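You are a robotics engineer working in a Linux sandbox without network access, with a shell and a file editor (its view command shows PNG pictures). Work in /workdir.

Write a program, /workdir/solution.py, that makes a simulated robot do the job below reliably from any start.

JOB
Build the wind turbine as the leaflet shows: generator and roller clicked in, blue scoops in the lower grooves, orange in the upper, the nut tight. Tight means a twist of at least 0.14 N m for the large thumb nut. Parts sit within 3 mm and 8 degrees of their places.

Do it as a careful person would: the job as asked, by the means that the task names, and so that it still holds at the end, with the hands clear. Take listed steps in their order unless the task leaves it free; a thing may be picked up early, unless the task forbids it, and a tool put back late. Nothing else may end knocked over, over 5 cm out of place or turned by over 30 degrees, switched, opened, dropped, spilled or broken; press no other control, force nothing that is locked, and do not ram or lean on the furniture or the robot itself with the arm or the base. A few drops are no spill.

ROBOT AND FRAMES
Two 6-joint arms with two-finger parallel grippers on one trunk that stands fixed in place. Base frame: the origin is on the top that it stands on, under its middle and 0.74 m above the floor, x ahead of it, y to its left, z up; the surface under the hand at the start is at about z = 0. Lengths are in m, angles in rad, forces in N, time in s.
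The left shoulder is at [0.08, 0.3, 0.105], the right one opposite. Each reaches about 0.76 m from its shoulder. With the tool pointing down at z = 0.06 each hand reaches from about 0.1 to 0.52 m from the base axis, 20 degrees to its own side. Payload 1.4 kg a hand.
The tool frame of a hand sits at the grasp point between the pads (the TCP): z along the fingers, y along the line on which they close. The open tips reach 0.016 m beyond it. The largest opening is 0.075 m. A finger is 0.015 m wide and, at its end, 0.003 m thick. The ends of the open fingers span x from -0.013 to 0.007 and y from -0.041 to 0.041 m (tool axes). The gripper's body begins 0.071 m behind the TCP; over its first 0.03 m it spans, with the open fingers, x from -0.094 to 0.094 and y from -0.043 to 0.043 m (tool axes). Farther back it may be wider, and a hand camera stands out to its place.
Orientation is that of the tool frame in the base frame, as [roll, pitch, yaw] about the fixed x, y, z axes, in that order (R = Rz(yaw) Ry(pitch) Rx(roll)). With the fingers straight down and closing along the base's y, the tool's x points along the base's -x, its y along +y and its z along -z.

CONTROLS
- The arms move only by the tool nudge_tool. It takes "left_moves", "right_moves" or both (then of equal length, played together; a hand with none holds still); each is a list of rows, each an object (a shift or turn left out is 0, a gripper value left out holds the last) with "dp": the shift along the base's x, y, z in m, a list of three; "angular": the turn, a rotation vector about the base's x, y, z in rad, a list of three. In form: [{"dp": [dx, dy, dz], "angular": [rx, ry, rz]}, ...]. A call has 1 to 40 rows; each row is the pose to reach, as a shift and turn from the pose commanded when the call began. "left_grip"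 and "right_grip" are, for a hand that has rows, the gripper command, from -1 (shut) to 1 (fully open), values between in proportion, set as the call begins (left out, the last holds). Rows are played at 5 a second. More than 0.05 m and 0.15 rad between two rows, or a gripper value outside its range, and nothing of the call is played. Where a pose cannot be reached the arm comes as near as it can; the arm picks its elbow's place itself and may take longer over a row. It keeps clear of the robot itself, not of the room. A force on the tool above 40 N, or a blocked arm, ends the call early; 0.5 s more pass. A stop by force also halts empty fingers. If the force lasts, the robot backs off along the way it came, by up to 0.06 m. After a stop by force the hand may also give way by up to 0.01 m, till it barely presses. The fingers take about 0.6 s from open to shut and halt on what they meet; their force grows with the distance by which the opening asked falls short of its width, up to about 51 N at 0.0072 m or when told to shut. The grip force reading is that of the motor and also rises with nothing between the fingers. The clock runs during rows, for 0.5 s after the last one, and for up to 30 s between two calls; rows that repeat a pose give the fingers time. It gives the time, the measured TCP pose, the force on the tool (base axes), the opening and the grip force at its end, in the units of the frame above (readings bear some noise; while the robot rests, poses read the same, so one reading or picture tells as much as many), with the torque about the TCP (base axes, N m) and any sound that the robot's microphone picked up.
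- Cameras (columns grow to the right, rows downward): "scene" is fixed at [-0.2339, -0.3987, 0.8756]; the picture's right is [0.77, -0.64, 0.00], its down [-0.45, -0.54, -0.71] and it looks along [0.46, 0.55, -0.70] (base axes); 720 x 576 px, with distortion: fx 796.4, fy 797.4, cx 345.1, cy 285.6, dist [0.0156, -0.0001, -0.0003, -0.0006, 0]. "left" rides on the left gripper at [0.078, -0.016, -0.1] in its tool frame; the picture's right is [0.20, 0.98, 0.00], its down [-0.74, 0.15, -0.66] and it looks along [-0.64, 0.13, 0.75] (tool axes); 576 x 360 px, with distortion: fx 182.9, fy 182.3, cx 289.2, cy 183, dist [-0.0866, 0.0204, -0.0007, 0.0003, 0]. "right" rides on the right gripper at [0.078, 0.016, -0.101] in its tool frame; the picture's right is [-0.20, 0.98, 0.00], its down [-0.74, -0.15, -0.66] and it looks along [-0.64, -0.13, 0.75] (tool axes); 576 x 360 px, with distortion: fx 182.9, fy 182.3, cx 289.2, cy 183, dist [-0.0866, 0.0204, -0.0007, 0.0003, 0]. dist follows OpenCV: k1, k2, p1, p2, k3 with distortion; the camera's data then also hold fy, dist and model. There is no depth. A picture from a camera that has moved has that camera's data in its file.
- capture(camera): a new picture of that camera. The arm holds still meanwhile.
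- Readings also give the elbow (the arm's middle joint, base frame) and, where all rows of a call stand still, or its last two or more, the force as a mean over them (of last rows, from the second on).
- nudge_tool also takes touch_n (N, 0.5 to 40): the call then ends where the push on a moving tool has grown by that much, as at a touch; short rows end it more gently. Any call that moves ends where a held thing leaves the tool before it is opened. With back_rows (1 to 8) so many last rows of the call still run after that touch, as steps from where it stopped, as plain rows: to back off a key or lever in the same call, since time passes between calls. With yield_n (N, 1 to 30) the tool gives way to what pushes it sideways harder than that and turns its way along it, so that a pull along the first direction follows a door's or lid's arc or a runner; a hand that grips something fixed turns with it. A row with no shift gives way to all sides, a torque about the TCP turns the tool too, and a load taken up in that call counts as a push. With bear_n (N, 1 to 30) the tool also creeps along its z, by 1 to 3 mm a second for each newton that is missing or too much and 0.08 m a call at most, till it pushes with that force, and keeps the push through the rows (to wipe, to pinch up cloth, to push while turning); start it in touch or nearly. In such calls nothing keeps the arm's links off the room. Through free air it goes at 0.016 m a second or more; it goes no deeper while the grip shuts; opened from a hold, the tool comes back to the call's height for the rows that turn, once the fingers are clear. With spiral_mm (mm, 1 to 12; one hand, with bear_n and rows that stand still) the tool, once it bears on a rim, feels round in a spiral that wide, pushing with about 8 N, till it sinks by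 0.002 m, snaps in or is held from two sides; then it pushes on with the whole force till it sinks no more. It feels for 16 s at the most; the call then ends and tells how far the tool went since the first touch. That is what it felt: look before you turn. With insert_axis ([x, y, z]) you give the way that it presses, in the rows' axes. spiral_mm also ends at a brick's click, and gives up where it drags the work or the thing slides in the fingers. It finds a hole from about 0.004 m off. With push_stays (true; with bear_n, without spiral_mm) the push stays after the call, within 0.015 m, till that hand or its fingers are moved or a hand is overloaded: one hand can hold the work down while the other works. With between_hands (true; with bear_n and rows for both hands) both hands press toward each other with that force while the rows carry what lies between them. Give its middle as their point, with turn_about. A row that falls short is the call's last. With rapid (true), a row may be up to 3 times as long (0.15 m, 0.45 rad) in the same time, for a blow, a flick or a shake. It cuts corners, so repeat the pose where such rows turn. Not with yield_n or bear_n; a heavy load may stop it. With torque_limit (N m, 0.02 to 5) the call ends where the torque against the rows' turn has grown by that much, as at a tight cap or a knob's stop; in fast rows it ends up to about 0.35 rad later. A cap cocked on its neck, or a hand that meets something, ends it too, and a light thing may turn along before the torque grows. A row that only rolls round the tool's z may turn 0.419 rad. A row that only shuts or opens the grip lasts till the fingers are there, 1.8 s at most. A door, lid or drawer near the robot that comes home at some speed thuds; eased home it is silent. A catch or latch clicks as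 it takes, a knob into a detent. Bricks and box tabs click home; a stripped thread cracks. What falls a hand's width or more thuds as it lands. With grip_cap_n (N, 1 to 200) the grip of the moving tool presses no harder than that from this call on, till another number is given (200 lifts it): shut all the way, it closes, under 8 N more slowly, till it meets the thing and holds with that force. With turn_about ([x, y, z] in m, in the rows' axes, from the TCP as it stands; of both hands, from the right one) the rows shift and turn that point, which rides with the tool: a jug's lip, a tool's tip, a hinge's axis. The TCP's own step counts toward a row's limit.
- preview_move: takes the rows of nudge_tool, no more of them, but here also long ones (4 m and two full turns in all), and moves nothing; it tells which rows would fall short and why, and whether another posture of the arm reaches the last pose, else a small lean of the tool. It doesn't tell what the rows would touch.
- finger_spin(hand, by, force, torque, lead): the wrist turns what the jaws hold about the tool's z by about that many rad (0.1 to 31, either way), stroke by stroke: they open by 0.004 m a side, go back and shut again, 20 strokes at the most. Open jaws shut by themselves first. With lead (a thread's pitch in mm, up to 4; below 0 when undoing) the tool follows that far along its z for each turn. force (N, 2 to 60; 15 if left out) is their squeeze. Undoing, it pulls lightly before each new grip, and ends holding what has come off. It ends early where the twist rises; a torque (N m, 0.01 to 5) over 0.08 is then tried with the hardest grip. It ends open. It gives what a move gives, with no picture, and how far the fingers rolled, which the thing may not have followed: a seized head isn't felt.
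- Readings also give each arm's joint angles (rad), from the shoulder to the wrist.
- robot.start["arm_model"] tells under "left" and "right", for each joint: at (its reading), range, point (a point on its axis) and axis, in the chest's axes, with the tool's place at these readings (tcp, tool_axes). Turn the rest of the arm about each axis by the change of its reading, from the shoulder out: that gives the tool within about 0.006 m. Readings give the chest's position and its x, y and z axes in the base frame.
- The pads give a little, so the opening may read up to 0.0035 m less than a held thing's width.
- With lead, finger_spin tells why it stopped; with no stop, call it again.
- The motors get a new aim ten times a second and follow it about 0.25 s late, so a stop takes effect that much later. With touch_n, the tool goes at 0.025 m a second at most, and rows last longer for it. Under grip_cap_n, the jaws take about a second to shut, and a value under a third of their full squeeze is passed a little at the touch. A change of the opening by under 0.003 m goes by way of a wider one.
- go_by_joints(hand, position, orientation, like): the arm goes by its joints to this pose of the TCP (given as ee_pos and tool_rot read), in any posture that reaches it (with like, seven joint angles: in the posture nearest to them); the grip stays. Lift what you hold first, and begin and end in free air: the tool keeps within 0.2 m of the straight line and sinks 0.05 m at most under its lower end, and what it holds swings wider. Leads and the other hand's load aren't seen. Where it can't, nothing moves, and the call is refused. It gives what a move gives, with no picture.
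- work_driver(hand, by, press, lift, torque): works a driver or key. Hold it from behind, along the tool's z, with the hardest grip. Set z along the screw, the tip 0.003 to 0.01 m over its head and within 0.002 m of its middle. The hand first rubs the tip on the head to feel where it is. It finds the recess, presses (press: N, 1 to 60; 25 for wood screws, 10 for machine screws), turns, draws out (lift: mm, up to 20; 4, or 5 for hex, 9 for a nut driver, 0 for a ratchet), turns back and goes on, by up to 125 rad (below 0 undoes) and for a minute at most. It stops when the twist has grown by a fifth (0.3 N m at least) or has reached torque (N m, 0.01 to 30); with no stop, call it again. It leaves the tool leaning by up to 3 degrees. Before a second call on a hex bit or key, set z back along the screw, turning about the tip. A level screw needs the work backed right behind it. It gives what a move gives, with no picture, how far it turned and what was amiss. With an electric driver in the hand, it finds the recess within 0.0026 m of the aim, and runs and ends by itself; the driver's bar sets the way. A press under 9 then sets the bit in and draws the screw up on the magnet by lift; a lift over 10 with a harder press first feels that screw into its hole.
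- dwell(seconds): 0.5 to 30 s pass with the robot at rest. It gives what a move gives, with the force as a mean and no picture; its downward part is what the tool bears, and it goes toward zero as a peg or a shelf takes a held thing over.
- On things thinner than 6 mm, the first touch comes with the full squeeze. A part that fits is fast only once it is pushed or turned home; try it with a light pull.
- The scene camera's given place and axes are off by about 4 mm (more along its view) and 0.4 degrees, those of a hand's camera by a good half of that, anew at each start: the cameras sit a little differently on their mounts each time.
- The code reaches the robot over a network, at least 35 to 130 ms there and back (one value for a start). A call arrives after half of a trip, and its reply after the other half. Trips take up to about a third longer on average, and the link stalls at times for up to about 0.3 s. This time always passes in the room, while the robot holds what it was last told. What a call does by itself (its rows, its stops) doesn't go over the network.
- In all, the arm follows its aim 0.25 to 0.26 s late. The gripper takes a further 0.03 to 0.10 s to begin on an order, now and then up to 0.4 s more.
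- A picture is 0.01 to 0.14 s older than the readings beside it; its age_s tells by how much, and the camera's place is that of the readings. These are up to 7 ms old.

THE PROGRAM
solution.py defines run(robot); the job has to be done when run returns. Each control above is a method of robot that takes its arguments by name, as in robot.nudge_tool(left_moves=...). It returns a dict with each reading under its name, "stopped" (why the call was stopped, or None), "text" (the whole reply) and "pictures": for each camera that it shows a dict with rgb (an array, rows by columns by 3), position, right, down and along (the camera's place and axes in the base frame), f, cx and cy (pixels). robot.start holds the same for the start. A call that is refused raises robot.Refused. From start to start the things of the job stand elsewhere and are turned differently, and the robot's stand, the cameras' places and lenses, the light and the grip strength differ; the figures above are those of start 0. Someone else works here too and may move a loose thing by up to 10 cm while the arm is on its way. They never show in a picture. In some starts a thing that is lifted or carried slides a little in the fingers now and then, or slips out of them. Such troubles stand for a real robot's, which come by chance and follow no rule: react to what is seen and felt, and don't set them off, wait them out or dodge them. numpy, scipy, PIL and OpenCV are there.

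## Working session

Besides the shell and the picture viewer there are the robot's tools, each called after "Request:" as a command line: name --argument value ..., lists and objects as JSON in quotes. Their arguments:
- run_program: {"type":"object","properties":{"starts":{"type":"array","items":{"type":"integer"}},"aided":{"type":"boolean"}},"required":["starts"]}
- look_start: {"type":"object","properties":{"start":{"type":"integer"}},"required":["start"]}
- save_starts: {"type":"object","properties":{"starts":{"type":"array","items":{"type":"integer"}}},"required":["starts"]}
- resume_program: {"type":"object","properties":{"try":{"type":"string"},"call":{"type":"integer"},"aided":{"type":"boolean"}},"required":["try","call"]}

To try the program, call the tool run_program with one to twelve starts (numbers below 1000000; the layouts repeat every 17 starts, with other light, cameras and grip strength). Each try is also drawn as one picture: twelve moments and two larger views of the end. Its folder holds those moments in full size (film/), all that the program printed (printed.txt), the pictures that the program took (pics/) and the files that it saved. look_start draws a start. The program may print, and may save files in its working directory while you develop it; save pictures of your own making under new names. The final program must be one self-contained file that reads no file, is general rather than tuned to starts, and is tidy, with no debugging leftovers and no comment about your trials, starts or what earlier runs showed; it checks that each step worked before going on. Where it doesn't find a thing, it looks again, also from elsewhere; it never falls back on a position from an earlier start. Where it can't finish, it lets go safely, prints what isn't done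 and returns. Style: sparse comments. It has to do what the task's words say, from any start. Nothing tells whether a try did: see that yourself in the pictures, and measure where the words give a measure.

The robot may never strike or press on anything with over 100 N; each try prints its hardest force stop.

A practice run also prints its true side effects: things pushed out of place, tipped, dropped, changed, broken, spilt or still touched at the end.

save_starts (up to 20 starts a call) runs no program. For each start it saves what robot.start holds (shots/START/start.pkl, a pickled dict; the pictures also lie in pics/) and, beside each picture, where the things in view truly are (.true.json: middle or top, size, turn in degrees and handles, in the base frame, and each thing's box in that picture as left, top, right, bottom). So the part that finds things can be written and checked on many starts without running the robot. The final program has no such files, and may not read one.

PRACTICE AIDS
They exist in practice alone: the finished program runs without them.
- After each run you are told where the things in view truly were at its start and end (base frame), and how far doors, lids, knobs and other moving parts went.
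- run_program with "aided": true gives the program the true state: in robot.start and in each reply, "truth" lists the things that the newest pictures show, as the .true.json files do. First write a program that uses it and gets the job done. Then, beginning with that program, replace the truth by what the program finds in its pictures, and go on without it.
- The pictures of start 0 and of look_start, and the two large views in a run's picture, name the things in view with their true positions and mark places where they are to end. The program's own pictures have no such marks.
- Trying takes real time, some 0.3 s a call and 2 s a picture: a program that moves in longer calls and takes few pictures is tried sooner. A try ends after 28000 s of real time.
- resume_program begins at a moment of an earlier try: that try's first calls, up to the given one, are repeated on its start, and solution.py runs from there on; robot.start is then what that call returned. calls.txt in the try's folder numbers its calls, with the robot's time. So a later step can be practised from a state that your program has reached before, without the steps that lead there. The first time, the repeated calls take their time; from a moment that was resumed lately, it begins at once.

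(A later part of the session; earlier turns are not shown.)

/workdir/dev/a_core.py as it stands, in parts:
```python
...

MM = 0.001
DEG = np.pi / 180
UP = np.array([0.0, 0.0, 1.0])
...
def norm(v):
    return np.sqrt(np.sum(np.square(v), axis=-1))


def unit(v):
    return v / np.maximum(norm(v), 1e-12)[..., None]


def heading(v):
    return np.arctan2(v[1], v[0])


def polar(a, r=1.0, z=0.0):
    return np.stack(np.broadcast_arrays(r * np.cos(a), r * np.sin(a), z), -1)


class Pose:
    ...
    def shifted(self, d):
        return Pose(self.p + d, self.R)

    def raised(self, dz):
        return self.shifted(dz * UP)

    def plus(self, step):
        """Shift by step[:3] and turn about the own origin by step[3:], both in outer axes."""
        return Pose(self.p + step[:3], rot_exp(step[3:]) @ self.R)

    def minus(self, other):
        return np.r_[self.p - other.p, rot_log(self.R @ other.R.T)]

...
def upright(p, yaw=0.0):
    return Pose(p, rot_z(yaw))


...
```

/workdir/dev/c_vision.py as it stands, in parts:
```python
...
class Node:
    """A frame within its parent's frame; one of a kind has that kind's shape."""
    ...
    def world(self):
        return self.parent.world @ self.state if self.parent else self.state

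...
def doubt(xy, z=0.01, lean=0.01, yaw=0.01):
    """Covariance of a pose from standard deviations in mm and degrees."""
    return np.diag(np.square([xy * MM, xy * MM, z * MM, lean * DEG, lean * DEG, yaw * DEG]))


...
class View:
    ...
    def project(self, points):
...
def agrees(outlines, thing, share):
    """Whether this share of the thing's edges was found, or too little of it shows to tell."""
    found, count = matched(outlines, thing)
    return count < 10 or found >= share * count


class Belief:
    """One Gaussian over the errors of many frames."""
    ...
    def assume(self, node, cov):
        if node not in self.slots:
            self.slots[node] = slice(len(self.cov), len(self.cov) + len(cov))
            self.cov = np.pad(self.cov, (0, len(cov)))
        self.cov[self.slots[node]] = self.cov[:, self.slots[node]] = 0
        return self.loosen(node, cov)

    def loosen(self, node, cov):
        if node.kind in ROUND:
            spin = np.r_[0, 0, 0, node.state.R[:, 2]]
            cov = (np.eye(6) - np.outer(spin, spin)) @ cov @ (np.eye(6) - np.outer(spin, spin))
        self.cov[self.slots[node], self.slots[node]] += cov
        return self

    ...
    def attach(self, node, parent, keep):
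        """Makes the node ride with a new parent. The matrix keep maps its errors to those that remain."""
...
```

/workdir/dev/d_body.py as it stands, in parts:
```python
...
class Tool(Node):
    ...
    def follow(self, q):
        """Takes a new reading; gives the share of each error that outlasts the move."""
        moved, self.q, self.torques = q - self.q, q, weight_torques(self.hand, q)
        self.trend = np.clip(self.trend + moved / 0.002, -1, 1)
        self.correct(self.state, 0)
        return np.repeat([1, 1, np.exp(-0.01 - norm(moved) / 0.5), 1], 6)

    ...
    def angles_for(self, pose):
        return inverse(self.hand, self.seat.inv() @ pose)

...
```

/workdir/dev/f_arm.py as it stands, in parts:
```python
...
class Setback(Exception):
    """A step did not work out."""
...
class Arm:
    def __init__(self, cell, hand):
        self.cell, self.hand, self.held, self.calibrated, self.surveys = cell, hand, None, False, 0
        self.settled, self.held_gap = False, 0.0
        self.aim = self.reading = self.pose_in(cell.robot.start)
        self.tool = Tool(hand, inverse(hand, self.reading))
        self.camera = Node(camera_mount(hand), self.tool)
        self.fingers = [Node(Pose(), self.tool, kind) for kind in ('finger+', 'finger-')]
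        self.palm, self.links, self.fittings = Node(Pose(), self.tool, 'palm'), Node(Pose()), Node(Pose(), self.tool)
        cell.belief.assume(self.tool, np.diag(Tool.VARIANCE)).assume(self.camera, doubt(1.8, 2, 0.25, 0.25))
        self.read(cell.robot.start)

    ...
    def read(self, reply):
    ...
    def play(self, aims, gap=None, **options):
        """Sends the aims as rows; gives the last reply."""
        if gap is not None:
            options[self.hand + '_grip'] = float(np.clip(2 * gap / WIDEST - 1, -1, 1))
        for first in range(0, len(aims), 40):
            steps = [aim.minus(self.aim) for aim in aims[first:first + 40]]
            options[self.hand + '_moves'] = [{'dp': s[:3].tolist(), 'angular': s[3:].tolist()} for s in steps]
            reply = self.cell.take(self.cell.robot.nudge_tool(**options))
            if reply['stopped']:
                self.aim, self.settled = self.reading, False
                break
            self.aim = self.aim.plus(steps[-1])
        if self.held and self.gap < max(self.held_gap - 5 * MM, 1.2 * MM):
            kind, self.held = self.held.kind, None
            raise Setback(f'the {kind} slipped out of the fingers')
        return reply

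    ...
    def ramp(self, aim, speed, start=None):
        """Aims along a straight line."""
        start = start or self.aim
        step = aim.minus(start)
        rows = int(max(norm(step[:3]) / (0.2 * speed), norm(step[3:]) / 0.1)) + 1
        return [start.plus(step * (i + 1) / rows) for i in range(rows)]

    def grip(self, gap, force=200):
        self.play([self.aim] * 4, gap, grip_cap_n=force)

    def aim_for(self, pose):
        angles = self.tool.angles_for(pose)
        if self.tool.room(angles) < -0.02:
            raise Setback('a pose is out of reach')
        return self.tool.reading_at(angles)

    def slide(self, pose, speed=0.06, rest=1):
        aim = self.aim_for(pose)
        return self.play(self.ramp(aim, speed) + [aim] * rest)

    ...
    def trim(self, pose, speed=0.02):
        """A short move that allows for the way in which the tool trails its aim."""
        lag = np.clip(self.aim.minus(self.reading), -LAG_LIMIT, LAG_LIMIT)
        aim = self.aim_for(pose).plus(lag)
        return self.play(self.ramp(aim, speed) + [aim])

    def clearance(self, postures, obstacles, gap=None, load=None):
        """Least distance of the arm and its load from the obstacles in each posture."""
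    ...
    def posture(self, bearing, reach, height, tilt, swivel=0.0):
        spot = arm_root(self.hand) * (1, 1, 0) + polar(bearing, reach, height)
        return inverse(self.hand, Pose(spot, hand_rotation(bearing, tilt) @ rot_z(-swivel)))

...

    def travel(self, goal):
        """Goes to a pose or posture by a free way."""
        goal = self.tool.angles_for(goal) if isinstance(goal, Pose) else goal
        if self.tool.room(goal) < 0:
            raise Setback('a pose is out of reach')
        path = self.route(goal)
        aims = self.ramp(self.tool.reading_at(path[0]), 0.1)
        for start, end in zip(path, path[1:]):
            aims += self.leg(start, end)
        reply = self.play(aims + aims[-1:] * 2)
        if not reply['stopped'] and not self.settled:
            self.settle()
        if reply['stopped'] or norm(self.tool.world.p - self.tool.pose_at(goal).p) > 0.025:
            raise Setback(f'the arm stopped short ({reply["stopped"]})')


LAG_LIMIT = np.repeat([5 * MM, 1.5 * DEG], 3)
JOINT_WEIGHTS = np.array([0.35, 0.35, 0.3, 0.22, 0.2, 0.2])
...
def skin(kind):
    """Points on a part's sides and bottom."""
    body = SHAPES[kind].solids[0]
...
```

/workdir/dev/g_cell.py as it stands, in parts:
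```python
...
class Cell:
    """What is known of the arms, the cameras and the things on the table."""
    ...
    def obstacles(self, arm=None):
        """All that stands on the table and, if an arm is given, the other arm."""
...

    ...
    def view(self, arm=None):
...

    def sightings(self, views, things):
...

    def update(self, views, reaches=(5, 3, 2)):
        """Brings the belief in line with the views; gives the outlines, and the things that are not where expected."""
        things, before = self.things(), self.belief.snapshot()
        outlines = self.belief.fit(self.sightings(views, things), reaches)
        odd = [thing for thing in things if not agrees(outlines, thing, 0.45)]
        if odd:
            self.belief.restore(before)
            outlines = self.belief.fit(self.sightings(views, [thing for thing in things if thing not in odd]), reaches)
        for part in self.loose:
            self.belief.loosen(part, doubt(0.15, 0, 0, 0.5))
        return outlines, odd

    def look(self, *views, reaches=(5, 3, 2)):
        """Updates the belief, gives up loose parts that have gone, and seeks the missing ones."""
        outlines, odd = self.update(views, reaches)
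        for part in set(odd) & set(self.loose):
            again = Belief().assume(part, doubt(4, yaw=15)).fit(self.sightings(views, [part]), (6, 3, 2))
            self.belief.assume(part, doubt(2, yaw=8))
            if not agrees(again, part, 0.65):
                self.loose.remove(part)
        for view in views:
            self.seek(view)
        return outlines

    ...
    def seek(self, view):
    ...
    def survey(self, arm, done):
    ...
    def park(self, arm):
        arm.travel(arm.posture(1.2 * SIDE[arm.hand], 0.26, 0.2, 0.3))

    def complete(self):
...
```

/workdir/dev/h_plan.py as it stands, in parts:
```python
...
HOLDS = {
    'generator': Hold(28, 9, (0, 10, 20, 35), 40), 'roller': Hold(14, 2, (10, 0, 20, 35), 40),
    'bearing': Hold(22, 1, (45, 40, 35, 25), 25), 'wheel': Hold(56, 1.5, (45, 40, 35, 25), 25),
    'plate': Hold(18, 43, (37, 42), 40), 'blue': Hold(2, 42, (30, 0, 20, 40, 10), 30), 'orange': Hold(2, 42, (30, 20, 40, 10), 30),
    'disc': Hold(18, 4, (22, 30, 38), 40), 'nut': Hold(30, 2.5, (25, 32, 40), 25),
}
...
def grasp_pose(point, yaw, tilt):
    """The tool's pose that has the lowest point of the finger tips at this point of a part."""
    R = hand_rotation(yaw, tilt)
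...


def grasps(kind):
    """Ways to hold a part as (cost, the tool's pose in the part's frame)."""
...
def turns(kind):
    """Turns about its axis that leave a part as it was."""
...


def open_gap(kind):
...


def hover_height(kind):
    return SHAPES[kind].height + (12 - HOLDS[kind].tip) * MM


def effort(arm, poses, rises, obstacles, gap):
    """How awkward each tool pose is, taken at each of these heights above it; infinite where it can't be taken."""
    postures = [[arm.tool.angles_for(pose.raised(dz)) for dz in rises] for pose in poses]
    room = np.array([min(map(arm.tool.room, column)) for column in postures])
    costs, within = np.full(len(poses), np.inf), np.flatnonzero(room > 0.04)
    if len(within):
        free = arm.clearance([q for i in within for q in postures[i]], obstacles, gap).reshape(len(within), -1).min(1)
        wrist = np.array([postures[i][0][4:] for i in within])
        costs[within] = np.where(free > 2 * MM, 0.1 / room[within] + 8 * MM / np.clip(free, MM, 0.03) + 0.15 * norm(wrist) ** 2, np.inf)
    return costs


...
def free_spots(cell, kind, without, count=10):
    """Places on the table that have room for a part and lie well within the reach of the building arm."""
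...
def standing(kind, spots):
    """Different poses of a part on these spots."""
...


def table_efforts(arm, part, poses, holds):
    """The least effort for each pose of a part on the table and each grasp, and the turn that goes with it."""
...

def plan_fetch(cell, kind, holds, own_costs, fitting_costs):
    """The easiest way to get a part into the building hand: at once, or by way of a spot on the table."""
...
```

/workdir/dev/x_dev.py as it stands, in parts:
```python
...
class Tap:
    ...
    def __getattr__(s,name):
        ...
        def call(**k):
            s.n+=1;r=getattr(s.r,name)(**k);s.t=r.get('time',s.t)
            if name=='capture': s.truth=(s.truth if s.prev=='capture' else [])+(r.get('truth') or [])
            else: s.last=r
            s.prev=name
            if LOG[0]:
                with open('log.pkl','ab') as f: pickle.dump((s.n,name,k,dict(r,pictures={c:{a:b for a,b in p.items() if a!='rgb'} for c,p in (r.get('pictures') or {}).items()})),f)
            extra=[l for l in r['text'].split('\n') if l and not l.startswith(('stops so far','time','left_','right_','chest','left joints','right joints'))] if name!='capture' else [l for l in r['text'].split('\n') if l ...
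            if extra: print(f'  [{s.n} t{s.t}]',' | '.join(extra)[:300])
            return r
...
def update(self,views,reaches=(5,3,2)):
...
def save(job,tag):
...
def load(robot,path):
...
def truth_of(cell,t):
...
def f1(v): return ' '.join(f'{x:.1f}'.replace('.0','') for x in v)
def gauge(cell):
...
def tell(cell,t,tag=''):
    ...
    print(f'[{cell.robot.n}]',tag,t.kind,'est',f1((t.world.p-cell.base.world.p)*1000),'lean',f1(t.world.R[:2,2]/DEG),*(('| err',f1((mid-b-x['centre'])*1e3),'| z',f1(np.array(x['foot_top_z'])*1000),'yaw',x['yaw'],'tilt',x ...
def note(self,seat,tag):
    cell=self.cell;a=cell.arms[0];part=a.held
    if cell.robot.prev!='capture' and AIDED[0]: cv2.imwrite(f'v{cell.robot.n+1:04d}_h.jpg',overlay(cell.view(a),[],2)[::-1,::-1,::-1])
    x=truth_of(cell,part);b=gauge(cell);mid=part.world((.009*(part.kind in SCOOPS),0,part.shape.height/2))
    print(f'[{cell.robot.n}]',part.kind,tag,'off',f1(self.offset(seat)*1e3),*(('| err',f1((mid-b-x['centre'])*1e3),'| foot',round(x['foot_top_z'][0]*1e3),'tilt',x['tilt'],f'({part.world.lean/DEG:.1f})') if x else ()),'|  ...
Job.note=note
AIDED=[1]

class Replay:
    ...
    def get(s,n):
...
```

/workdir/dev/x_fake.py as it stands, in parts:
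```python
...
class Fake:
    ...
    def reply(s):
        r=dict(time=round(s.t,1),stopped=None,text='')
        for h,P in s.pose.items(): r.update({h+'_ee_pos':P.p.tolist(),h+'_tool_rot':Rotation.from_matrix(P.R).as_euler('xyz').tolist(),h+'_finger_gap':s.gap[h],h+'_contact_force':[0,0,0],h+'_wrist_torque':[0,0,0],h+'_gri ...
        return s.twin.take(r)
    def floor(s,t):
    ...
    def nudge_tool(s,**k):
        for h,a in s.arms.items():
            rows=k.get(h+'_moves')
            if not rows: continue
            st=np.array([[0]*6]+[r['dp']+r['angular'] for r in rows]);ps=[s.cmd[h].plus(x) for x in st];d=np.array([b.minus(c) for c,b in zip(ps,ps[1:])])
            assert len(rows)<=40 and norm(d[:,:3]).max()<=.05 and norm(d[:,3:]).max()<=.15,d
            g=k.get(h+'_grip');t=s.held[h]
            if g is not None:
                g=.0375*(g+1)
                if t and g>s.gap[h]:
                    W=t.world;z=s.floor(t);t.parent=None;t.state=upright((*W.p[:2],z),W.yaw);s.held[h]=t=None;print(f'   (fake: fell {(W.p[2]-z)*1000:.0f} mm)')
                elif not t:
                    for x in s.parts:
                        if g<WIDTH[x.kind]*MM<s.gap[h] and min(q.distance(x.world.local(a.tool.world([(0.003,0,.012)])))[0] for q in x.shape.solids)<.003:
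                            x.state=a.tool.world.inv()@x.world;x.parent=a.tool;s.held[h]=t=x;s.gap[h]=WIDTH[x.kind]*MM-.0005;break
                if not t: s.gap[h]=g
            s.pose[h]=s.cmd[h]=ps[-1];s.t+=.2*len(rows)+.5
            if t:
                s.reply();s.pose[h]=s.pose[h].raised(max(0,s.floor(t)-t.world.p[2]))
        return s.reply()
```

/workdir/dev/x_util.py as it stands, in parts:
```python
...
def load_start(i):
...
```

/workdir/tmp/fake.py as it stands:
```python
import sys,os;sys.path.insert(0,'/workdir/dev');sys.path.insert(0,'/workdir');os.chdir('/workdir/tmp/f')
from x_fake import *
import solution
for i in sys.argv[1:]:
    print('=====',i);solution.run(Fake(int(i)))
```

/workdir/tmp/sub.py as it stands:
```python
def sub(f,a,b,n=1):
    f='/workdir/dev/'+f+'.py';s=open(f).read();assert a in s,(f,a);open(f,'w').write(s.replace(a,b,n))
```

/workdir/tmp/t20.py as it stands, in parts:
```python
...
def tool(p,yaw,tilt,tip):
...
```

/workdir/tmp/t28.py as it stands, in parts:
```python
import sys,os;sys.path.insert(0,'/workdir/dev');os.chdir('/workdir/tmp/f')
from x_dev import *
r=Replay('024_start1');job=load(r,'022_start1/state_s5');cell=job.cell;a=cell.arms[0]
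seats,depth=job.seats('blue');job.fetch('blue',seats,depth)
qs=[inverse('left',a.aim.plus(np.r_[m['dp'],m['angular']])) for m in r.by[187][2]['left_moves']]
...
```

```bash
cd /workdir && cat > dev/i_job.py <<'EOF'
from h_plan import *


# ---------------------------------------------------------- handling parts

PINCH = np.array([0, 0, 0.012])
WIDE = (10, 5, 3, 2)


def pivoting(lever):
    """Maps the shift and turn of a pivot to those of a frame to which the lever leads from it."""
    A = np.eye(6)
    A[:3, 3:] = np.cross(np.eye(3), lever).T
    return A


def grip_doubt(part, across, down, pitch):
    """Covariance of a held part that may shift along the pads (mm) and swing between them (degrees)."""
    sway = 8 if part.kind in SCOOPS else 1.2
    axes = np.array([np.cross((0, 1, 0), part.state.R[:, 2]), (0, 1, 0), part.state.R[:, 2]]).T
    A = pivoting(part.state.p - PINCH) @ np.kron(np.eye(2), axes)
    A = A * np.r_[np.array([across, 0.2 + sway / 5, down]) * MM, np.array([sway, pitch, sway + 3]) * DEG]
    return A @ A.T


def notice_slide(arm, view):
    cell, part = arm.cell, arm.held
    before, cov = part.state, grip_doubt(part, 2, 5, 6)
    pixels = view.project(part.world(skin(part.kind)))
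    outlines = Belief().assume(part, cov).fit(cell.sightings([view], [part]), WIDE)
    moved = norm(view.project(part.world(skin(part.kind))) - pixels).mean()
    if moved > 1.2 and agrees(outlines, part, 0.6):
        debug('slid', round(moved, 1), part.state.minus(before) / np.repeat([MM, DEG], 3))
        cell.belief.loosen(part, cov)
    else:
        part.state = before


def observe(arm, reaches=(5, 3, 2), scene=False):
    """Looks with the hand's camera, and with the scene's if asked; gives the things that are not where expected."""
    views = [arm.cell.view(arm)] + ([arm.cell.view()] if scene else [])
    if arm.held:
        notice_slide(arm, views[0])
    return arm.cell.look(*views, reaches=reaches)


def take_over(arm, part, grasp):
    """The pads centre the part and line it up with themselves; along them it stays where it stood."""
    cell = arm.cell
    A = pivoting(grasp.inv().p - PINCH)
    keep = A @ np.diag([1, 0, 1, 0, 1, 0]) @ np.linalg.inv(A)
    cell.belief.attach(part, arm.tool, keep)
    part.state = grasp.inv().plus(keep @ part.state.minus(grasp.inv()))
    cell.belief.loosen(part, grip_doubt(part, 2, 1.5, 2) if part.kind in SCOOPS else grip_doubt(part, 0.8, 0.8, 1.5))
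    cell.loose.remove(part)
    arm.held, arm.held_gap = part, arm.gap


def pick(arm, part, grasp):
    cell, hold, planned = arm.cell, HOLDS[part.kind], part.world
    hover = (planned @ grasp).raised(hover_height(part.kind))
    arm.travel(hover, open_gap(part.kind))
    cell.belief.loosen(part, doubt(3, 0, 0, 15))
    observe(arm, WIDE, scene=True)
    moved = part.world.minus(planned)
    if part not in cell.loose or norm(moved[:3]) > 8 * MM or abs(moved[5]) > 12 * DEG:
        raise Setback(f'the {part.kind} is not where it was')
    arm.slide((part.world @ grasp).raised(4 * MM), 0.025)
    if part not in observe(arm):
        arm.trim(part.world @ grasp, 0.01)
        arm.play([arm.aim] * 6, 0, grip_cap_n=hold.squeeze)
        debug('closed', (arm.tool.world.inv() @ part.world).minus(grasp.inv())[:3] / MM, 'gap', round(arm.gap / MM, 1))
    if not max(hold.width - 3.5, 1.3) < arm.gap / MM < hold.width + 4.5:
        arm.grip(open_gap(part.kind))
        arm.slide(hover, 0.04)
        raise Setback(f'the fingers missed the {part.kind}')
    take_over(arm, part, grasp)
    arm.slide(arm.tool.world.raised(0.02), 0.04)
    observe(arm, WIDE)


def set_down(arm, poses=None):
    cell, part = arm.cell, arm.held
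    poses = poses or standing(part.kind, free_spots(cell, part.kind, part))
    costs, turn = table_efforts(arm, part, poses, [part.state.inv()])
    if np.isinf(costs.min(initial=np.inf)):
        raise Setback(f'there is no room to put down the {part.kind}')
    pose = poses[costs.argmin()] @ turns(part.kind)[turn[costs.argmin(), 0]]
    arm.travel(pose.raised(0.02) @ part.state.inv())
    observe(arm, scene=True)
    arm.slide(pose.raised(3 * MM) @ part.state.inv(), 0.02)
    arm.trim(pose.raised(-1.5 * MM) @ part.state.inv(), 0.01)
    part.state, part.parent, arm.held = upright(part.world.p * (1, 1, 0), part.world.yaw), None, None
    cell.loose.append(part)
    cell.belief.assume(part, doubt(3, yaw=10))
    arm.grip(open_gap(part.kind))
    arm.slide(arm.tool.world.raised(hover_height(part.kind) + 0.01), 0.03)
    observe(arm)


def fetch(cell, kind, holds, own_costs, fitting_costs):
    """Gets a part of this kind into the building hand, held so that it can be fitted."""
    builder, helper = cell.arms
    for _ in range(3):
        cell.search(kind)
        plan = plan_fetch(cell, kind, holds, own_costs, fitting_costs)
        debug('plan', kind, round(plan.cost, 1), plan.arm.hand, (plan.part.world.p[:2] / MM).round(), 'tilt', round(np.arccos(-plan.grasp.R[2, 2]) / DEG), 'arc', round(heading(plan.grasp((0.004, 0, 0.016))) / DEG), 'spot', plan.spot and (plan.spot.p / MM).round())
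        cell.make_way_for(plan.arm)
        if plan.arm is helper and helper.surveys < 2:
            cell.survey(helper, lambda: helper.surveys >= 2)
            continue
        pick(plan.arm, plan.part, plan.grasp)
        if plan.spot is None:
            return
        set_down(plan.arm, [plan.spot])
    raise Setback(f'the {kind} could not be brought within reach')


# ---------------------------------------------------------------- building

SHAFT_TOP, THREAD_TOP, PITCH = 0.195, 0.192, 0.00125
# The leaflet's steps: kind, and the height on the shaft (mm) and turn (degrees) of those that go on it.
LEAFLET = (('generator',), ('roller',), ('bearing', 37), ('wheel', 45), ('plate', 58), *[('blue',)] * 3,
           ('plate', 114, 60), *[('orange',)] * 3, ('disc', 170), ('nut', 184))
CLICKERS, SLIDERS = ('generator', 'roller'), ('bearing', 'wheel')


class Step:
    """Fits one part."""

    def __init__(self, cell, kind, height=None, yaw=0):
        self.cell, self.arm, self.kind, self.seat = cell, cell.arms[0], kind, None
        if kind in SCOOPS:
            plate = [part for part in cell.fitted if part.kind == 'plate'][-1]
            grooves, self.depth = [Node(turn @ GROOVE, plate) for turn in turns('plate')], GROOVE_DEPTH
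            self.seats = [groove for groove in grooves if all(norm(groove.world.p - part.world.p) > 0.01 for part in cell.fitted)]
            return
        if kind == 'generator':
            parent, pose, self.depth = cell.base, Pose((0.035, 0, 0.016)), 5 * MM
        elif kind == 'roller':
            parent, pose, self.depth = cell.fitted[0], Pose((0, 0, 0.026)), 9 * MM
        else:
            parent, pose, self.depth = cell.base, upright(height * MM * UP, yaw * DEG), SHAFT_TOP - height * MM
        self.seats = [Node(pose @ turn, parent) for turn in turns(kind)]

    def efforts(self, holds, slack=0.0):
        """The effort of fitting with each grasp (rows) at each seat (columns)."""
        rises = (self.depth - 0.07 if self.kind in SLIDERS else 0, self.depth + 0.012)
        poses = [seat.world @ grasp for grasp in holds for seat in self.seats]
        return effort(self.arm, poses, rises, self.cell.obstacles(), release_gap(self.kind), slack).reshape(len(holds), -1)

    def over(self, height):
        """The tool's pose that holds the part this high over its seat."""
        return self.seat.world.raised(height) @ self.arm.held.state.inv()

    def offset(self):
        return self.arm.held.world.p - self.seat.world.p

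    def choose_seat(self):
        (costs,) = self.efforts([self.arm.held.state.inv()])
        if np.isinf(costs.min()):
            set_down(self.arm)
            raise Setback(f'the {self.kind} sat badly in the fingers')
        self.seat = self.seats[sweep(costs)[0] if self.kind == 'nut' else costs.argmin()]

    def approach(self):
        arm, scoop = self.arm, self.kind in SCOOPS
        aside = unit((self.seat.world.p - self.cell.base.world.p) * (1, 1, 0)) * (0.012 if scoop else 0)
        arm.travel(self.over(self.depth + 0.012).shifted(aside))
        if scoop:
            self.cell.belief.loosen(self.seat.parent, doubt(0.1, 0, 0, 3))
        if arm.held in observe(arm, (8, 4, 2), scene=True):
            debug('held part is odd')
        arm.slide(self.over(self.depth + 6 * MM), 0.025)

    def enter(self):
        """Brings the part past the rim of its seat, feeling round if it comes down on it."""
        arm, depth = self.arm, self.depth
        goal = THREAD_TOP - self.seat.world.p[2] - MM if self.kind == 'nut' else max(depth - 8 * MM, -1.5 * MM)
        for shift in [np.zeros(3)] * 2 + list(polar(np.arange(6) * 2.4, 1.5 * MM)):
            arm.trim(self.over(depth + 3 * MM).shifted(shift), 0.01)
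            observe(arm)
            if norm((self.offset() - shift)[:2]) > MM:
                arm.trim(self.over(depth + 2 * MM).shifted(shift), 0.01)
            note(self, 'lined')
            above = arm.aim
            arm.trim(self.over(goal).shifted(shift), 0.008)
            observe(arm)
            note(self, 'entered')
            if self.offset()[2] < depth - 0.4 * (depth - goal):
                return
            arm.play(arm.ramp(above.raised(2 * MM), 0.02))
        set_down(arm)
        raise Setback(f'the {self.kind} did not go in')

    def lower(self):
        """Down the shaft as far as the hand can go."""
        arm = self.arm
        heights = np.linspace(self.depth - 8 * MM, -1.5 * MM, 60)
        free = arm.clearance([arm.tool.angles_for(self.over(h)) for h in heights], self.cell.obstacles(arm))
        lowest = heights[max(np.sum(np.minimum.accumulate(free) > min(4 * MM, 0.8 * free[0])) - 1, 0)]
        arm.slide(self.over(lowest + 4 * MM), 0.04, 0)
        arm.trim(self.over(lowest), 0.01)
        note(self, 'lowered')

    def click_in(self):
        cell, arm = self.cell, self.arm
        wanted, start = CLICKERS.index(self.kind) + 1, arm.aim
        for _ in range(3):
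            for push in np.arange(2, 13, 2) * MM:
                if cell.clicks >= wanted or arm.force[2] > 26:
                    break
                arm.play(arm.ramp(start.raised(-push), 0.01) + [start.raised(-push)])
            note(self, 'pressed')
            arm.play([arm.aim] + arm.ramp(start, 0.02) + [start], release_gap(self.kind))
            if cell.clicks >= wanted:
                return
            arm.grip(0, HOLDS[self.kind].squeeze)
        arm.slide(arm.tool.world.raised(self.depth + 0.01), 0.01)
        raise Setback(f'the {self.kind} did not click')

    def leave(self, height=0.0):
        """Counts the held part as fitted, this high over its seat, and opens the fingers."""
        part, self.arm.held = self.arm.held, None
        part.state, part.parent = self.seat.state.raised(height), self.seat.parent
        self.cell.fitted.append(part)
        self.cell.belief.assume(part, doubt(0.4, 1.5, 2, 5) if part.kind in SCOOPS else doubt(0.2, 1.5, 0.3, 5))
        self.arm.grip(release_gap(self.kind))
        return part

    def stroke(self, nut, grasp):
        """Aims that turn the nut clockwise as far as the arm can follow."""
        seats = [self.seats[i] for i in sweep(self.efforts([grasp])[0])]
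        yaws = np.unwrap([seat.world.yaw for seat in seats])
        axis = np.r_[self.seat.world.p[:2], nut.world.p[2] - MM]
        return [self.arm.aim_for(upright(axis, yaw) @ grasp) for yaw in np.arange(yaws[0], yaws[-1] - 0.05, -0.13)]

    def screw_on(self):
        cell, arm = self.cell, self.arm
        arm.play(self.stroke(arm.held, arm.held.state.inv()))
        idle = [arm.torque[2]]
        nut, grasp = self.leave(self.offset()[2]), grasp_pose(2 * MM * UP, 0, 35 * DEG)
        firm = False
        for count in range(70):
            aims = self.stroke(nut, grasp)
            arm.play([arm.aim] * 2 + arm.ramp(min(aims, key=lambda aim: norm(aim.minus(arm.aim))), 0.05), 0.042)
            arm.play([aim for aim in aims[::-1] if aim.minus(arm.aim)[5] > 0] + aims[:1])
            if firm or count % 5 == 0:
                cell.belief.loosen(nut, doubt(0, 1, 0, 0))
                if nut in observe(arm):
                    break
                note(self, 'stroke')
            arm.grip(0, 40 if firm else 25)
            if firm and self.tighten(aims, np.median(idle)):
                return nut
            stopped = firm or arm.play(aims, torque_limit=0.15)['stopped']
            firm = bool(stopped) or arm.torque[2] > np.median(idle) + 0.12
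            idle.append(arm.torque[2])
            nut.state = nut.state.raised(-PITCH * 0.13 * (len(aims) - 1) / (2 * np.pi))
        cell.fitted.remove(nut)
        arm.grip(0.042)
        arm.slide(arm.tool.world.raised(0.03), 0.03)
        raise Setback('the nut did not get tight')

    def tighten(self, aims, idle):
        """Turns on in small steps till the twist, less the joints' own friction, is well over what is asked."""
        for before, after in zip(aims, aims[1:]):
            for share in (1 / 3, 2 / 3, 1):
                if self.arm.play([before.plus(share * after.minus(before))])['stopped']:
                    return False
                debug('twist', self.arm.torque[2], idle)
                if self.arm.torque[2] > idle + 0.33:
                    return True
        return False

    def check(self, part):
        arm = self.arm
        arm.slide(arm.tool.world.raised(hover_height(self.kind)), 0.03)
        odd = observe(arm, scene=True)
        off = part.state.minus(self.seat.state)
        debug('let go', part.kind, part in odd, off / np.repeat([MM, DEG], 3))
        if part in odd or norm(off[:3]) > 2.5 * MM or norm(off[3:]) > 7 * DEG:
            debug('CHECK FAILED')

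    def run(self):
        if not self.arm.held:
            own_costs, holds = zip(*grasps(self.kind))
            fetch(self.cell, self.kind, holds, np.array(own_costs), self.efforts(holds, self.kind in SCOOPS).min(1))
        self.choose_seat()
        self.approach()
        self.enter()
        if self.kind == 'nut':
            part = self.screw_on()
            self.arm.grip(0.042)
        else:
            if self.kind in CLICKERS:
                self.click_in()
            elif self.kind not in SCOOPS:
                self.lower()
            part = self.leave()
        self.check(part)


def sweep(costs):
    """The numbers of the easy turns next to the easiest, in clockwise order."""
    easy, first, last = costs < costs.min() + 1.5, costs.argmin(), costs.argmin()
    while easy[(first + 1) % len(costs)] and first - last < 5:
        first += 1
    while easy[last - 1] and first - last < 10:
        last -= 1
    return np.arange(first, last - 1, -1) % len(costs)


def persist(cell, action, tries=6):
    for left in reversed(range(tries)):
        try:
            if cell.arms[1].held:
                set_down(cell.arms[1])
            return action()
        except (Setback, cell.robot.Refused) as trouble:
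            if not left:
                raise
            print(f'Trying again: {trouble}.')


def withdraw(cell):
    for arm in cell.arms:
        try:
            if arm.held:
                set_down(arm)
            cell.park(arm)
        except (Setback, cell.robot.Refused) as trouble:
            print(f'The {arm.hand} arm stays where it is: {trouble}.')


def run(robot):
    cell, done = Cell(robot), 0
    try:
        persist(cell, cell.explore, 2)
        for step in LEAFLET:
            persist(cell, Step(cell, *step).run)
            done += 1
    except (Setback, robot.Refused) as trouble:
        print(f'Stopped: {trouble}. Not fitted:', ', '.join(step[0] for step in LEAFLET[done:]))
    withdraw(cell)
EOF
PYTHONPATH=tmp python3 - <<'EOF'
from sub import sub
sub('a_core',"MM = 0.001\n","debug = note = lambda *a: None\nMM = 0.001\n")
sub('h_plan',"def hover_height","def release_gap(kind):\n    return (HOLDS[kind].width + 8) * MM\n\n\ndef hover_height")
sub('h_plan',"def effort(arm, poses, rises, obstacles, gap):","def effort(arm, poses, rises, obstacles, gap, slack=0.0):")
sub('h_plan',"for column in postures])\n","for column in postures]) - 0.04 * slack\n")
sub('h_plan',".reshape(len(within), -1).min(1)\n",".reshape(len(within), -1).min(1) - 3 * MM * slack\n")
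sub('f_arm',"def travel(self, goal):","def travel(self, goal, gap=None):")
sub('f_arm','''            raise Setback(f'the arm stopped short ({reply["stopped"]})')
''','''            raise Setback(f'the arm stopped short ({reply["stopped"]})')
        if gap is not None:
            self.grip(gap)
''')
sub('f_arm',"self.play([self.aim] * 4, gap, grip_cap_n=force)","self.play([self.aim] * (3 if gap else 5), gap, grip_cap_n=force)")
sub('f_arm',"self.settled, self.held_gap = False, 0.0","self.settled, self.parked, self.held_gap = False, False, 0.0")
sub('f_arm',"        if gap is not None:\n            options","        self.parked = False\n        if gap is not None:\n            options")
sub('g_cell',"            self.seek(view)\n        return outlines","            self.seek(view)\n        return odd")
sub('g_cell',"outlines, odd = self.update(views, reaches)\n","odd = self.update(views, reaches)[1]\n")
sub('g_cell',"doubt(0.15, 0, 0, 0.5)","doubt(0.2, 0, 0, 2)")
sub('g_cell','''        arm.travel(arm.posture(1.2 * SIDE[arm.hand], 0.26, 0.2, 0.3))
''','''        if not arm.parked:
            arm.travel(arm.posture(1.2 * SIDE[arm.hand], 0.26, 0.2, 0.3))
            arm.parked = True

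    def make_way_for(self, arm):
        self.park(self.arms[arm is self.arms[0]])

    def search(self, kind):
        """Looks round with one hand after the other till a loose part of this kind is known."""
        def known():
            return any(part.kind == kind for part in self.loose)

        if not known():
            self.look(self.view(self.arms[0]), self.view())
        for arm in self.arms:
            if not known():
                self.make_way_for(arm)
                self.survey(arm, known)
        if not known():
            raise Setback(f'no {kind} is in sight')
''')
s=open('/workdir/dev/x_dev.py').read()
i=s.index('def note');j=s.index('AIDED=[1]')
s=s[:i]+'''def note(self,tag):
    cell=self.cell;a=cell.arms[0];part=a.held or cell.fitted[-1]
    x=truth_of(cell,part);b=gauge(cell);mid=part.world((.009*(part.kind in SCOOPS),0,part.shape.height/2))
    print(f'[{cell.robot.n}]',part.kind,tag,'off',f1((part.world.p-self.seat.world.p)*1e3),*(('| err',f1((mid-b-x['centre'])*1e3),'| foot',round(x['foot_top_z'][0]*1e3),'tilt',x['tilt'],f'({part.world.lean/DEG:.1f})') if x else ()),'| F',f1(a.force))
import i_job,h_plan,f_arm,e_find
for m in (i_job,h_plan,g_cell,f_arm,e_find): m.debug=print;m.note=note
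def devrun(robot,state=None,upto=14):
    t0=time.time()
    if state: cell=load(robot,state)
    else:
        cell=Cell(Tap(robot));persist(cell,cell.explore,2);gauge(cell);save(cell,'s0')
    try:
        for k,step in list(enumerate(LEAFLET))[len(cell.fitted):upto]:
            persist(cell,Step(cell,*step).run);tell(cell,cell.fitted[-1],'done');save(cell,f's{k+1}')
    except (Setback,robot.Refused) as e: print('STOPPED',e);save(cell,'end')
    withdraw(cell);print('real',round(time.time()-t0),'clicks',cell.clicks)
'''+s[j:]
s=s.replace("            else: s.last=r\n","            else: s.last=r;s.truth=r.get('truth') or s.truth\n")
open('/workdir/dev/x_dev.py','w').write(s)
sub('x_fake',"from x_dev import *\n","from x_dev import *\nLOG[0]=0\n")
sub('x_fake',"stopped=None,text='')","stopped=None,text=s.__dict__.pop('sound',''))")
sub('x_fake',"h+'_wrist_torque':[0,0,0]","h+'_wrist_torque':[0,0,.6*(s.turn>6)]")
sub('x_fake',"s.reply();s.pose[h]=s.pose[h].raised(max(0,s.floor(t)-t.world.p[2]))","s.reply();s.pose[h]=s.pose[h].raised(max(0,s.floor(t)-t.world.p[2]));s.turn+='torque_limit' in k\n                if t.kind in CLICKERS and s.floor(t)>max(t.world.p[2],0) and not hasattr(t,'snap'): t.snap=s.sound='heard: snap'")
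EOF
cat > solution.py <<'EOF'
import sys
sys.path.insert(0,'/workdir/dev')
from x_dev import devrun
def run(robot): devrun(robot)
EOF
(timeout 570 python3 tmp/fake.py 0 > tmp/o0 2>&1 & timeout 570 python3 tmp/fake.py 3 > tmp/o1 2>&1; wait); for f in tmp/o0 tmp/o1; do grep -v 'SAVED\|found\|closed\|lined\|entered\|lowered\|let go\|done\|pressed\|fake: fell 0' $f | cut -c1-160 | tail -32; done
```

```text
   (fake: fell -0 mm)
plan blue 3.1 left [221.  11.] tilt 30 arc -44 spot None
   (fake: fell -0 mm)
plan blue 4.0 left [122. 187.] tilt 0 arc 21 spot None
   (fake: fell -0 mm)
plan blue 5.7 left [500.  -6.] tilt 40 arc -37 spot None
   (fake: fell -0 mm)
plan plate 1.6 left [352. 288.] tilt 37 arc -15 spot None
plan orange 2.0 left [297. -66.] tilt 30 arc -44 spot None
plan orange 2.1 left [214. 117.] tilt 30 arc -31 spot None
plan orange 3.3 left [197.  58.] tilt 30 arc 31 spot None
plan disc 2.5 left [426. 464.] tilt 22 arc 120 spot None
plan nut 1.8 left [437.   6.] tilt 25 arc 72 spot None
   (fake: fell 6 mm)
  [357 t412.1] look (256, 269) 0.5s ODD nut(-1.1 -1.7 6)
Trying again: the nut did not get tight.
  [400 t467.9] look (129, 141) 0.7s ODD baseNone
  [412 t478.1] look (155, 164) 0.6s ODD baseNone
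Trying again: no nut is in sight.
  [473 t553.0] look (119, 128) 0.5s ODD baseNone
  [485 t563.2] look (146, 155) 0.5s ODD baseNone
Trying again: no nut is in sight.
  [546 t638.1] look (115, 125) 0.4s ODD baseNone
  [558 t648.3] look (138, 149) 0.4s ODD baseNone
Trying again: no nut is in sight.
  [619 t723.2] look (115, 126) 0.5s ODD baseNone
  [631 t733.4] look (136, 148) 0.5s ODD baseNone
Trying again: no nut is in sight.
  [692 t808.3] look (114, 124) 0.5s ODD baseNone
  [704 t818.5] look (136, 147) 0.5s ODD baseNone
STOPPED no nut is in sight
real 377 clicks 2
===== 3
plan generator 11.1 right [ 482. -264.] tilt 35 arc 84 spot [176. -19.   0.]
Trying again: there is no free way for the arm.
plan generator 11.1 right [ 482. -264.] tilt 35 arc 84 spot [176. -19.   0.]
Trying again: there is no free way for the arm.
plan generator 11.1 right [ 482. -264.] tilt 35 arc 84 spot [176. -19.   0.]
Trying again: there is no free way for the arm.
plan generator 11.1 right [ 482. -264.] tilt 35 arc 84 spot [176. -19.   0.]
Trying again: there is no free way for the arm.
plan generator 11.1 right [ 482. -264.] tilt 35 arc 84 spot [176. -19.   0.]
Trying again: there is no free way for the arm.
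plan generator 11.1 right [ 482. -264.] tilt 35 arc 84 spot [176. -19.   0.]
STOPPED there is no free way for the arm
The left arm stays where it is: there is no free way for the arm.
real 79 clicks 0
```

```bash
cd /workdir && cat > tmp/t29.py <<'EOF'
import sys,os;sys.path.insert(0,'/workdir/dev');os.chdir('/workdir/tmp/f')
from x_fake import *
for i in range(17):
    d,parts,base=load_start(i);r=type('R',(),dict(start=d));cell=Cell(r);cell.base=base;cell.loose=parts
    cell.fixtures.append(Node(Pose(), base, 'leaflets'));cell.bounds = [Node(Pose(), base, kind) for kind in ('wall', 'other kit')]
    print(i,SH[i],[[int(a.clearance([a.posture(b*SIDE[a.hand],r,.2,.3)],cell.obstacles())[0]*1e3) for b,r in ((1.2,.26),(.9,.26),(1.2,.2),(.6,.22),(1.7,.26))] for a in cell.arms])
EOF
python3 tmp/t29.py
```

```text
0 (0.345, 0.125) [[-14, 20, 41, 81, -29], [98, 98, 72, 81, 98]]
1 (0.345, 0.175) [[35, 70, 72, 81, 20], [98, 98, 72, 81, 98]]
2 (0.345, 0.275) [[98, 98, 72, 81, 98], [98, 98, 72, 81, 98]]
3 (0.295, 0.025) [[-88, -66, -58, 3, -89], [98, 98, 72, 81, 98]]
4 (0.295, 0.075) [[-64, -29, -8, 53, -79], [98, 98, 72, 81, 98]]
5 (0.345, 0.075) [[-64, -29, -8, 53, -79], [98, 98, 72, 81, 98]]
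6 (0.345, 0.175) [[35, 70, 72, 81, 20], [98, 98, 72, 81, 98]]
7 (0.345, 0.125) [[-14, 20, 41, 81, -29], [98, 98, 72, 81, 98]]
8 (0.345, 0.225) [[85, 98, 72, 81, 70], [98, 98, 72, 81, 98]]
9 (0.345, 0.075) [[-64, -29, -8, 53, -79], [98, 98, 72, 81, 98]]
10 (0.295, 0.125) [[-14, 20, 41, 81, -29], [98, 98, 72, 81, 98]]
11 (0.345, 0.175) [[35, 70, 72, 81, 20], [98, 98, 72, 81, 98]]
12 (0.345, 0.175) [[35, 70, 72, 81, 20], [98, 98, 72, 81, 98]]
13 (0.345, 0.175) [[35, 70, 72, 81, 20], [98, 98, 72, 81, 98]]
14 (0.295, 0.125) [[-14, 20, 41, 81, -29], [98, 98, 72, 81, 98]]
15 (0.345, 0.275) [[98, 98, 72, 81, 98], [98, 98, 72, 81, 98]]
16 (0.345, 0.475) [[98, 77, 72, 81, 98], [98, 98, 72, 81, 98]]
```

```bash
cd /workdir && PYTHONPATH=tmp python3 - <<'EOF'
from sub import sub
sub('g_cell','''            arm.travel(arm.posture(1.2 * SIDE[arm.hand], 0.26, 0.2, 0.3))
''','''            postures = [arm.posture(bearing * SIDE[arm.hand], 0.25, 0.2, 0.3) for bearing in (1.2, 0.9, 0.6, 0.3, 0)]
            arm.travel(postures[np.minimum(arm.clearance(postures, self.obstacles(arm)), 0.05).argmax()])
''')
EOF
cat > tmp/fake.py <<'EOF'
import sys,os;sys.path.insert(0,'/workdir/dev');sys.path.insert(0,'/workdir');os.chdir('/workdir/tmp/f')
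from x_fake import *
import traceback
for i in sys.argv[1:]:
    print('=====',i,flush=True)
    try: devrun(Fake(int(i)),upto=13)
    except Exception: traceback.print_exc()
EOF
nohup nice python3 -u tmp/fake.py 3 4 5 6 7 8 9 10 11 12 13 14 15 16 2 > tmp/o0 2>&1 &
```

```text
(no output)
```

Request:
run_program --starts '[0]' --aided true

```text
start 0: the program ran to its end; ended at 934 s after 521 calls; force stops 0; side effects: none; picture: runs/028_start0/film.png
truly, at the start (base frame, m): ball bearing middle [0.45, -0.047, 0.004], turned 93.0 degrees; rotor plate middle [0.353, 0.29, 0.028], turned -89.0 degrees; blue scoop middle [0.123, 0.179, 0.026], turned 180.0 degrees; blue scoop middle [0.508, -0.01, 0.026], turned -128.0 degrees; blue scoop middle [0.228, 0.006, 0.026], turned -135.0 degrees; rotor plate middle [0.48, 0.13, 0.028], turned -90.0 degrees; orange scoop middle [0.305, -0.071, 0.026], turned -134.0 degrees; orange scoop middle [0.196, 0.068, 0.026], turned 14.0 degrees; orange scoop middle [0.222, 0.123, 0.026], turned -55.0 degrees; rotor disc middle [0.428, 0.466, 0.007], turned -172.0 degrees; generator middle [0.313, -0.178, 0.018], turned -62.0 degrees; drive roller middle [0.16, -0.009, 0.006], turned -71.0 degrees; large thumb nut middle [0.438, 0.007, 0.008], turned -77.0 degrees; axle keeper middle [0.395, -0.31, 0.005], turned -90.0 degrees; bumper middle [0.395, -0.255, 0.007], turned -90.0 degrees; solar battery middle [0.471, -0.268, 0.011], turned 90.0 degrees
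truly, at the end (base frame, m): rotor plate middle [0.345, 0.125, 0.142], turned -151.0 degrees; blue scoop middle [0.352, 0.095, 0.087], turned -94.0 degrees; blue scoop middle [0.315, 0.135, 0.087], turned 145.0 degrees; rotor plate middle [0.345, 0.125, 0.086], turned -93.0 degrees; orange scoop middle [0.324, 0.102, 0.143], turned -152.0 degrees; rotor disc middle [0.345, 0.125, 0.177], turned 140.0 degrees; generator middle [0.345, 0.09, 0.034], turned -28.0 degrees; large thumb nut middle [0.345, 0.125, 0.192], turned -54.0 degrees; wheel axle middle [0.285, -0.28, 0.022], turned -90.0 degrees; buggy chassis middle [0.455, -0.56, 0.028], turned -90.0 degrees; roof panel middle [0.485, -0.738, 0.014], turned -90.0 degrees
ot 122 tilt 0 (0.3) | F 1.9 0.3 2.2
slid 1.6 [ 2.19 -0.56  0.04  1.13  2.56  0.57]
[365] orange entered off -1.9 1.6 -1.2 | err -1.2 0.7 -0.5 | foot 116 tilt 0 (2.9) | F 2.4 -0.3 7
let go orange False [ 0.04  0.05  0.88 -0.27 -0.67 -1.21]
[369] done orange est 0.9 29.7 117.3 lean -0.8 0.6 | err -0.5 0.4 0.1 | z 117 169 yaw 89.0 tilt 0
SAVED s12 at call 369 t570.2
plan disc 2.7 left [426. 461.] tilt 22 arc 108 spot None
closed [ 0.68 -0.2  -1.02] gap 18.6
  [382 t591.3] look (758, 867) 1.6s ODD blue(-2.2 -5 -0.3 1.6)
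  [385 t595.7] look (288, 357) 0.6s ODD blue(-2.2 -5 -0.3 1.6)
[385] disc lined off 0.3 0.3 27.6 | err 0.3 0.3 0.6 | foot 196 tilt 1 (0.3) | F 5.5 -2.9 4.6
  [387 t598.6] look (257, 349) 0.6s ODD blue(-2.2 -5 -0.3 1.6)
[387] disc entered off 0.1 -0.4 17.5 | err 0.1 -0.4 0.6 | foot 186 tilt 1 (0.1) | F 5.7 -3.4 4.2
[389] disc lowered off -0 0.1 -0.1 | err -0 0.1 -0.1 | foot 169 tilt 1 (0.1) | F 3 -2 3.6
let go disc False [ 0.06 -0.12 -0.65  0.5   0.08 -0.  ]
[393] done disc est -0.1 -0 169.3 lean -0.5 -0.1 | err -0.2 -0.1 -0.6 | z 170 184 yaw 140.0 tilt 0
SAVED s13 at call 393 t605.4
plan nut 1.8 left [436.   3.] tilt 25 arc 72 spot None
  [399 t616.1] look (160, 174) 0.2s ODD generator(-1.9 -4.7 -0.2)
closed [ 0.96  1.58 -1.48] gap 29.0
slid 1.3 [-0.74 -0.02 -0.74  0.1  -0.93 -0.04]
  [403 t621.9] look (139, 155) 0.3s ODD generator(-1.9 -4.7 -0.2)
[409] nut lined off 0.4 0.2 14.2 | err -0.6 0.2 0.4 | foot 197 tilt 1 (0.1) | F 3.6 -2.5 3.6
[411] nut entered off -0.3 -0 9 | err -0.3 0.1 0.3 | foot 192 tilt 0 (0.6) | F 2.9 -3.5 8.4
[416] nut stroke off 0 -0 8.3 | err 0 -0 0.6 | foot 192 tilt 0 (0.0) | F -2.6 5 -5.3
[437] nut stroke off 0 -0.1 6.7 | err 0 -0.1 -0 | foot 190 tilt 0 (0.0) | F -2.5 4.7 -4
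[458] nut stroke off 0 -0.1 5.1 | err 0 -0 0.4 | foot 189 tilt 0 (0.0) | F -3.9 4.5 -5.1
[479] nut stroke off 0 -0.1 3.6 | err 0 -0.1 -0.2 | foot 187 tilt 0 (0.0) | F -2.1 4.4 -3.8
[500] nut stroke off 0 -0.1 2 | err 0 -0.1 0.2 | foot 185 tilt 0 (0.0) | F -2.9 4.5 -3.8
  [506 t914.1] stopped in row 13 (left hand): the torque grew by the amount asked; the commanded pose is now the measured one
[509] nut stroke off 0 -0.1 1.3 | err 0 -0.1 0.5 | foot 185 tilt 0 (0.1) | F -1.8 4.5 -4.1
twist 0.31 0.11
twist 0.33 0.11
twist 0.31 0.11
twist 0.35 0.11
twist 0.8 0.11
let go nut False [ 0.17 -0.02  1.35  0.08  0.   -0.  ]
[519] done nut est -0 -0.2 185.3 lean -0.1 0 | err -0 -0.2 0.6 | z 185 200 yaw -54.0 tilt 0
SAVED s14 at call 519 t928.3
real 732 clicks 2
```

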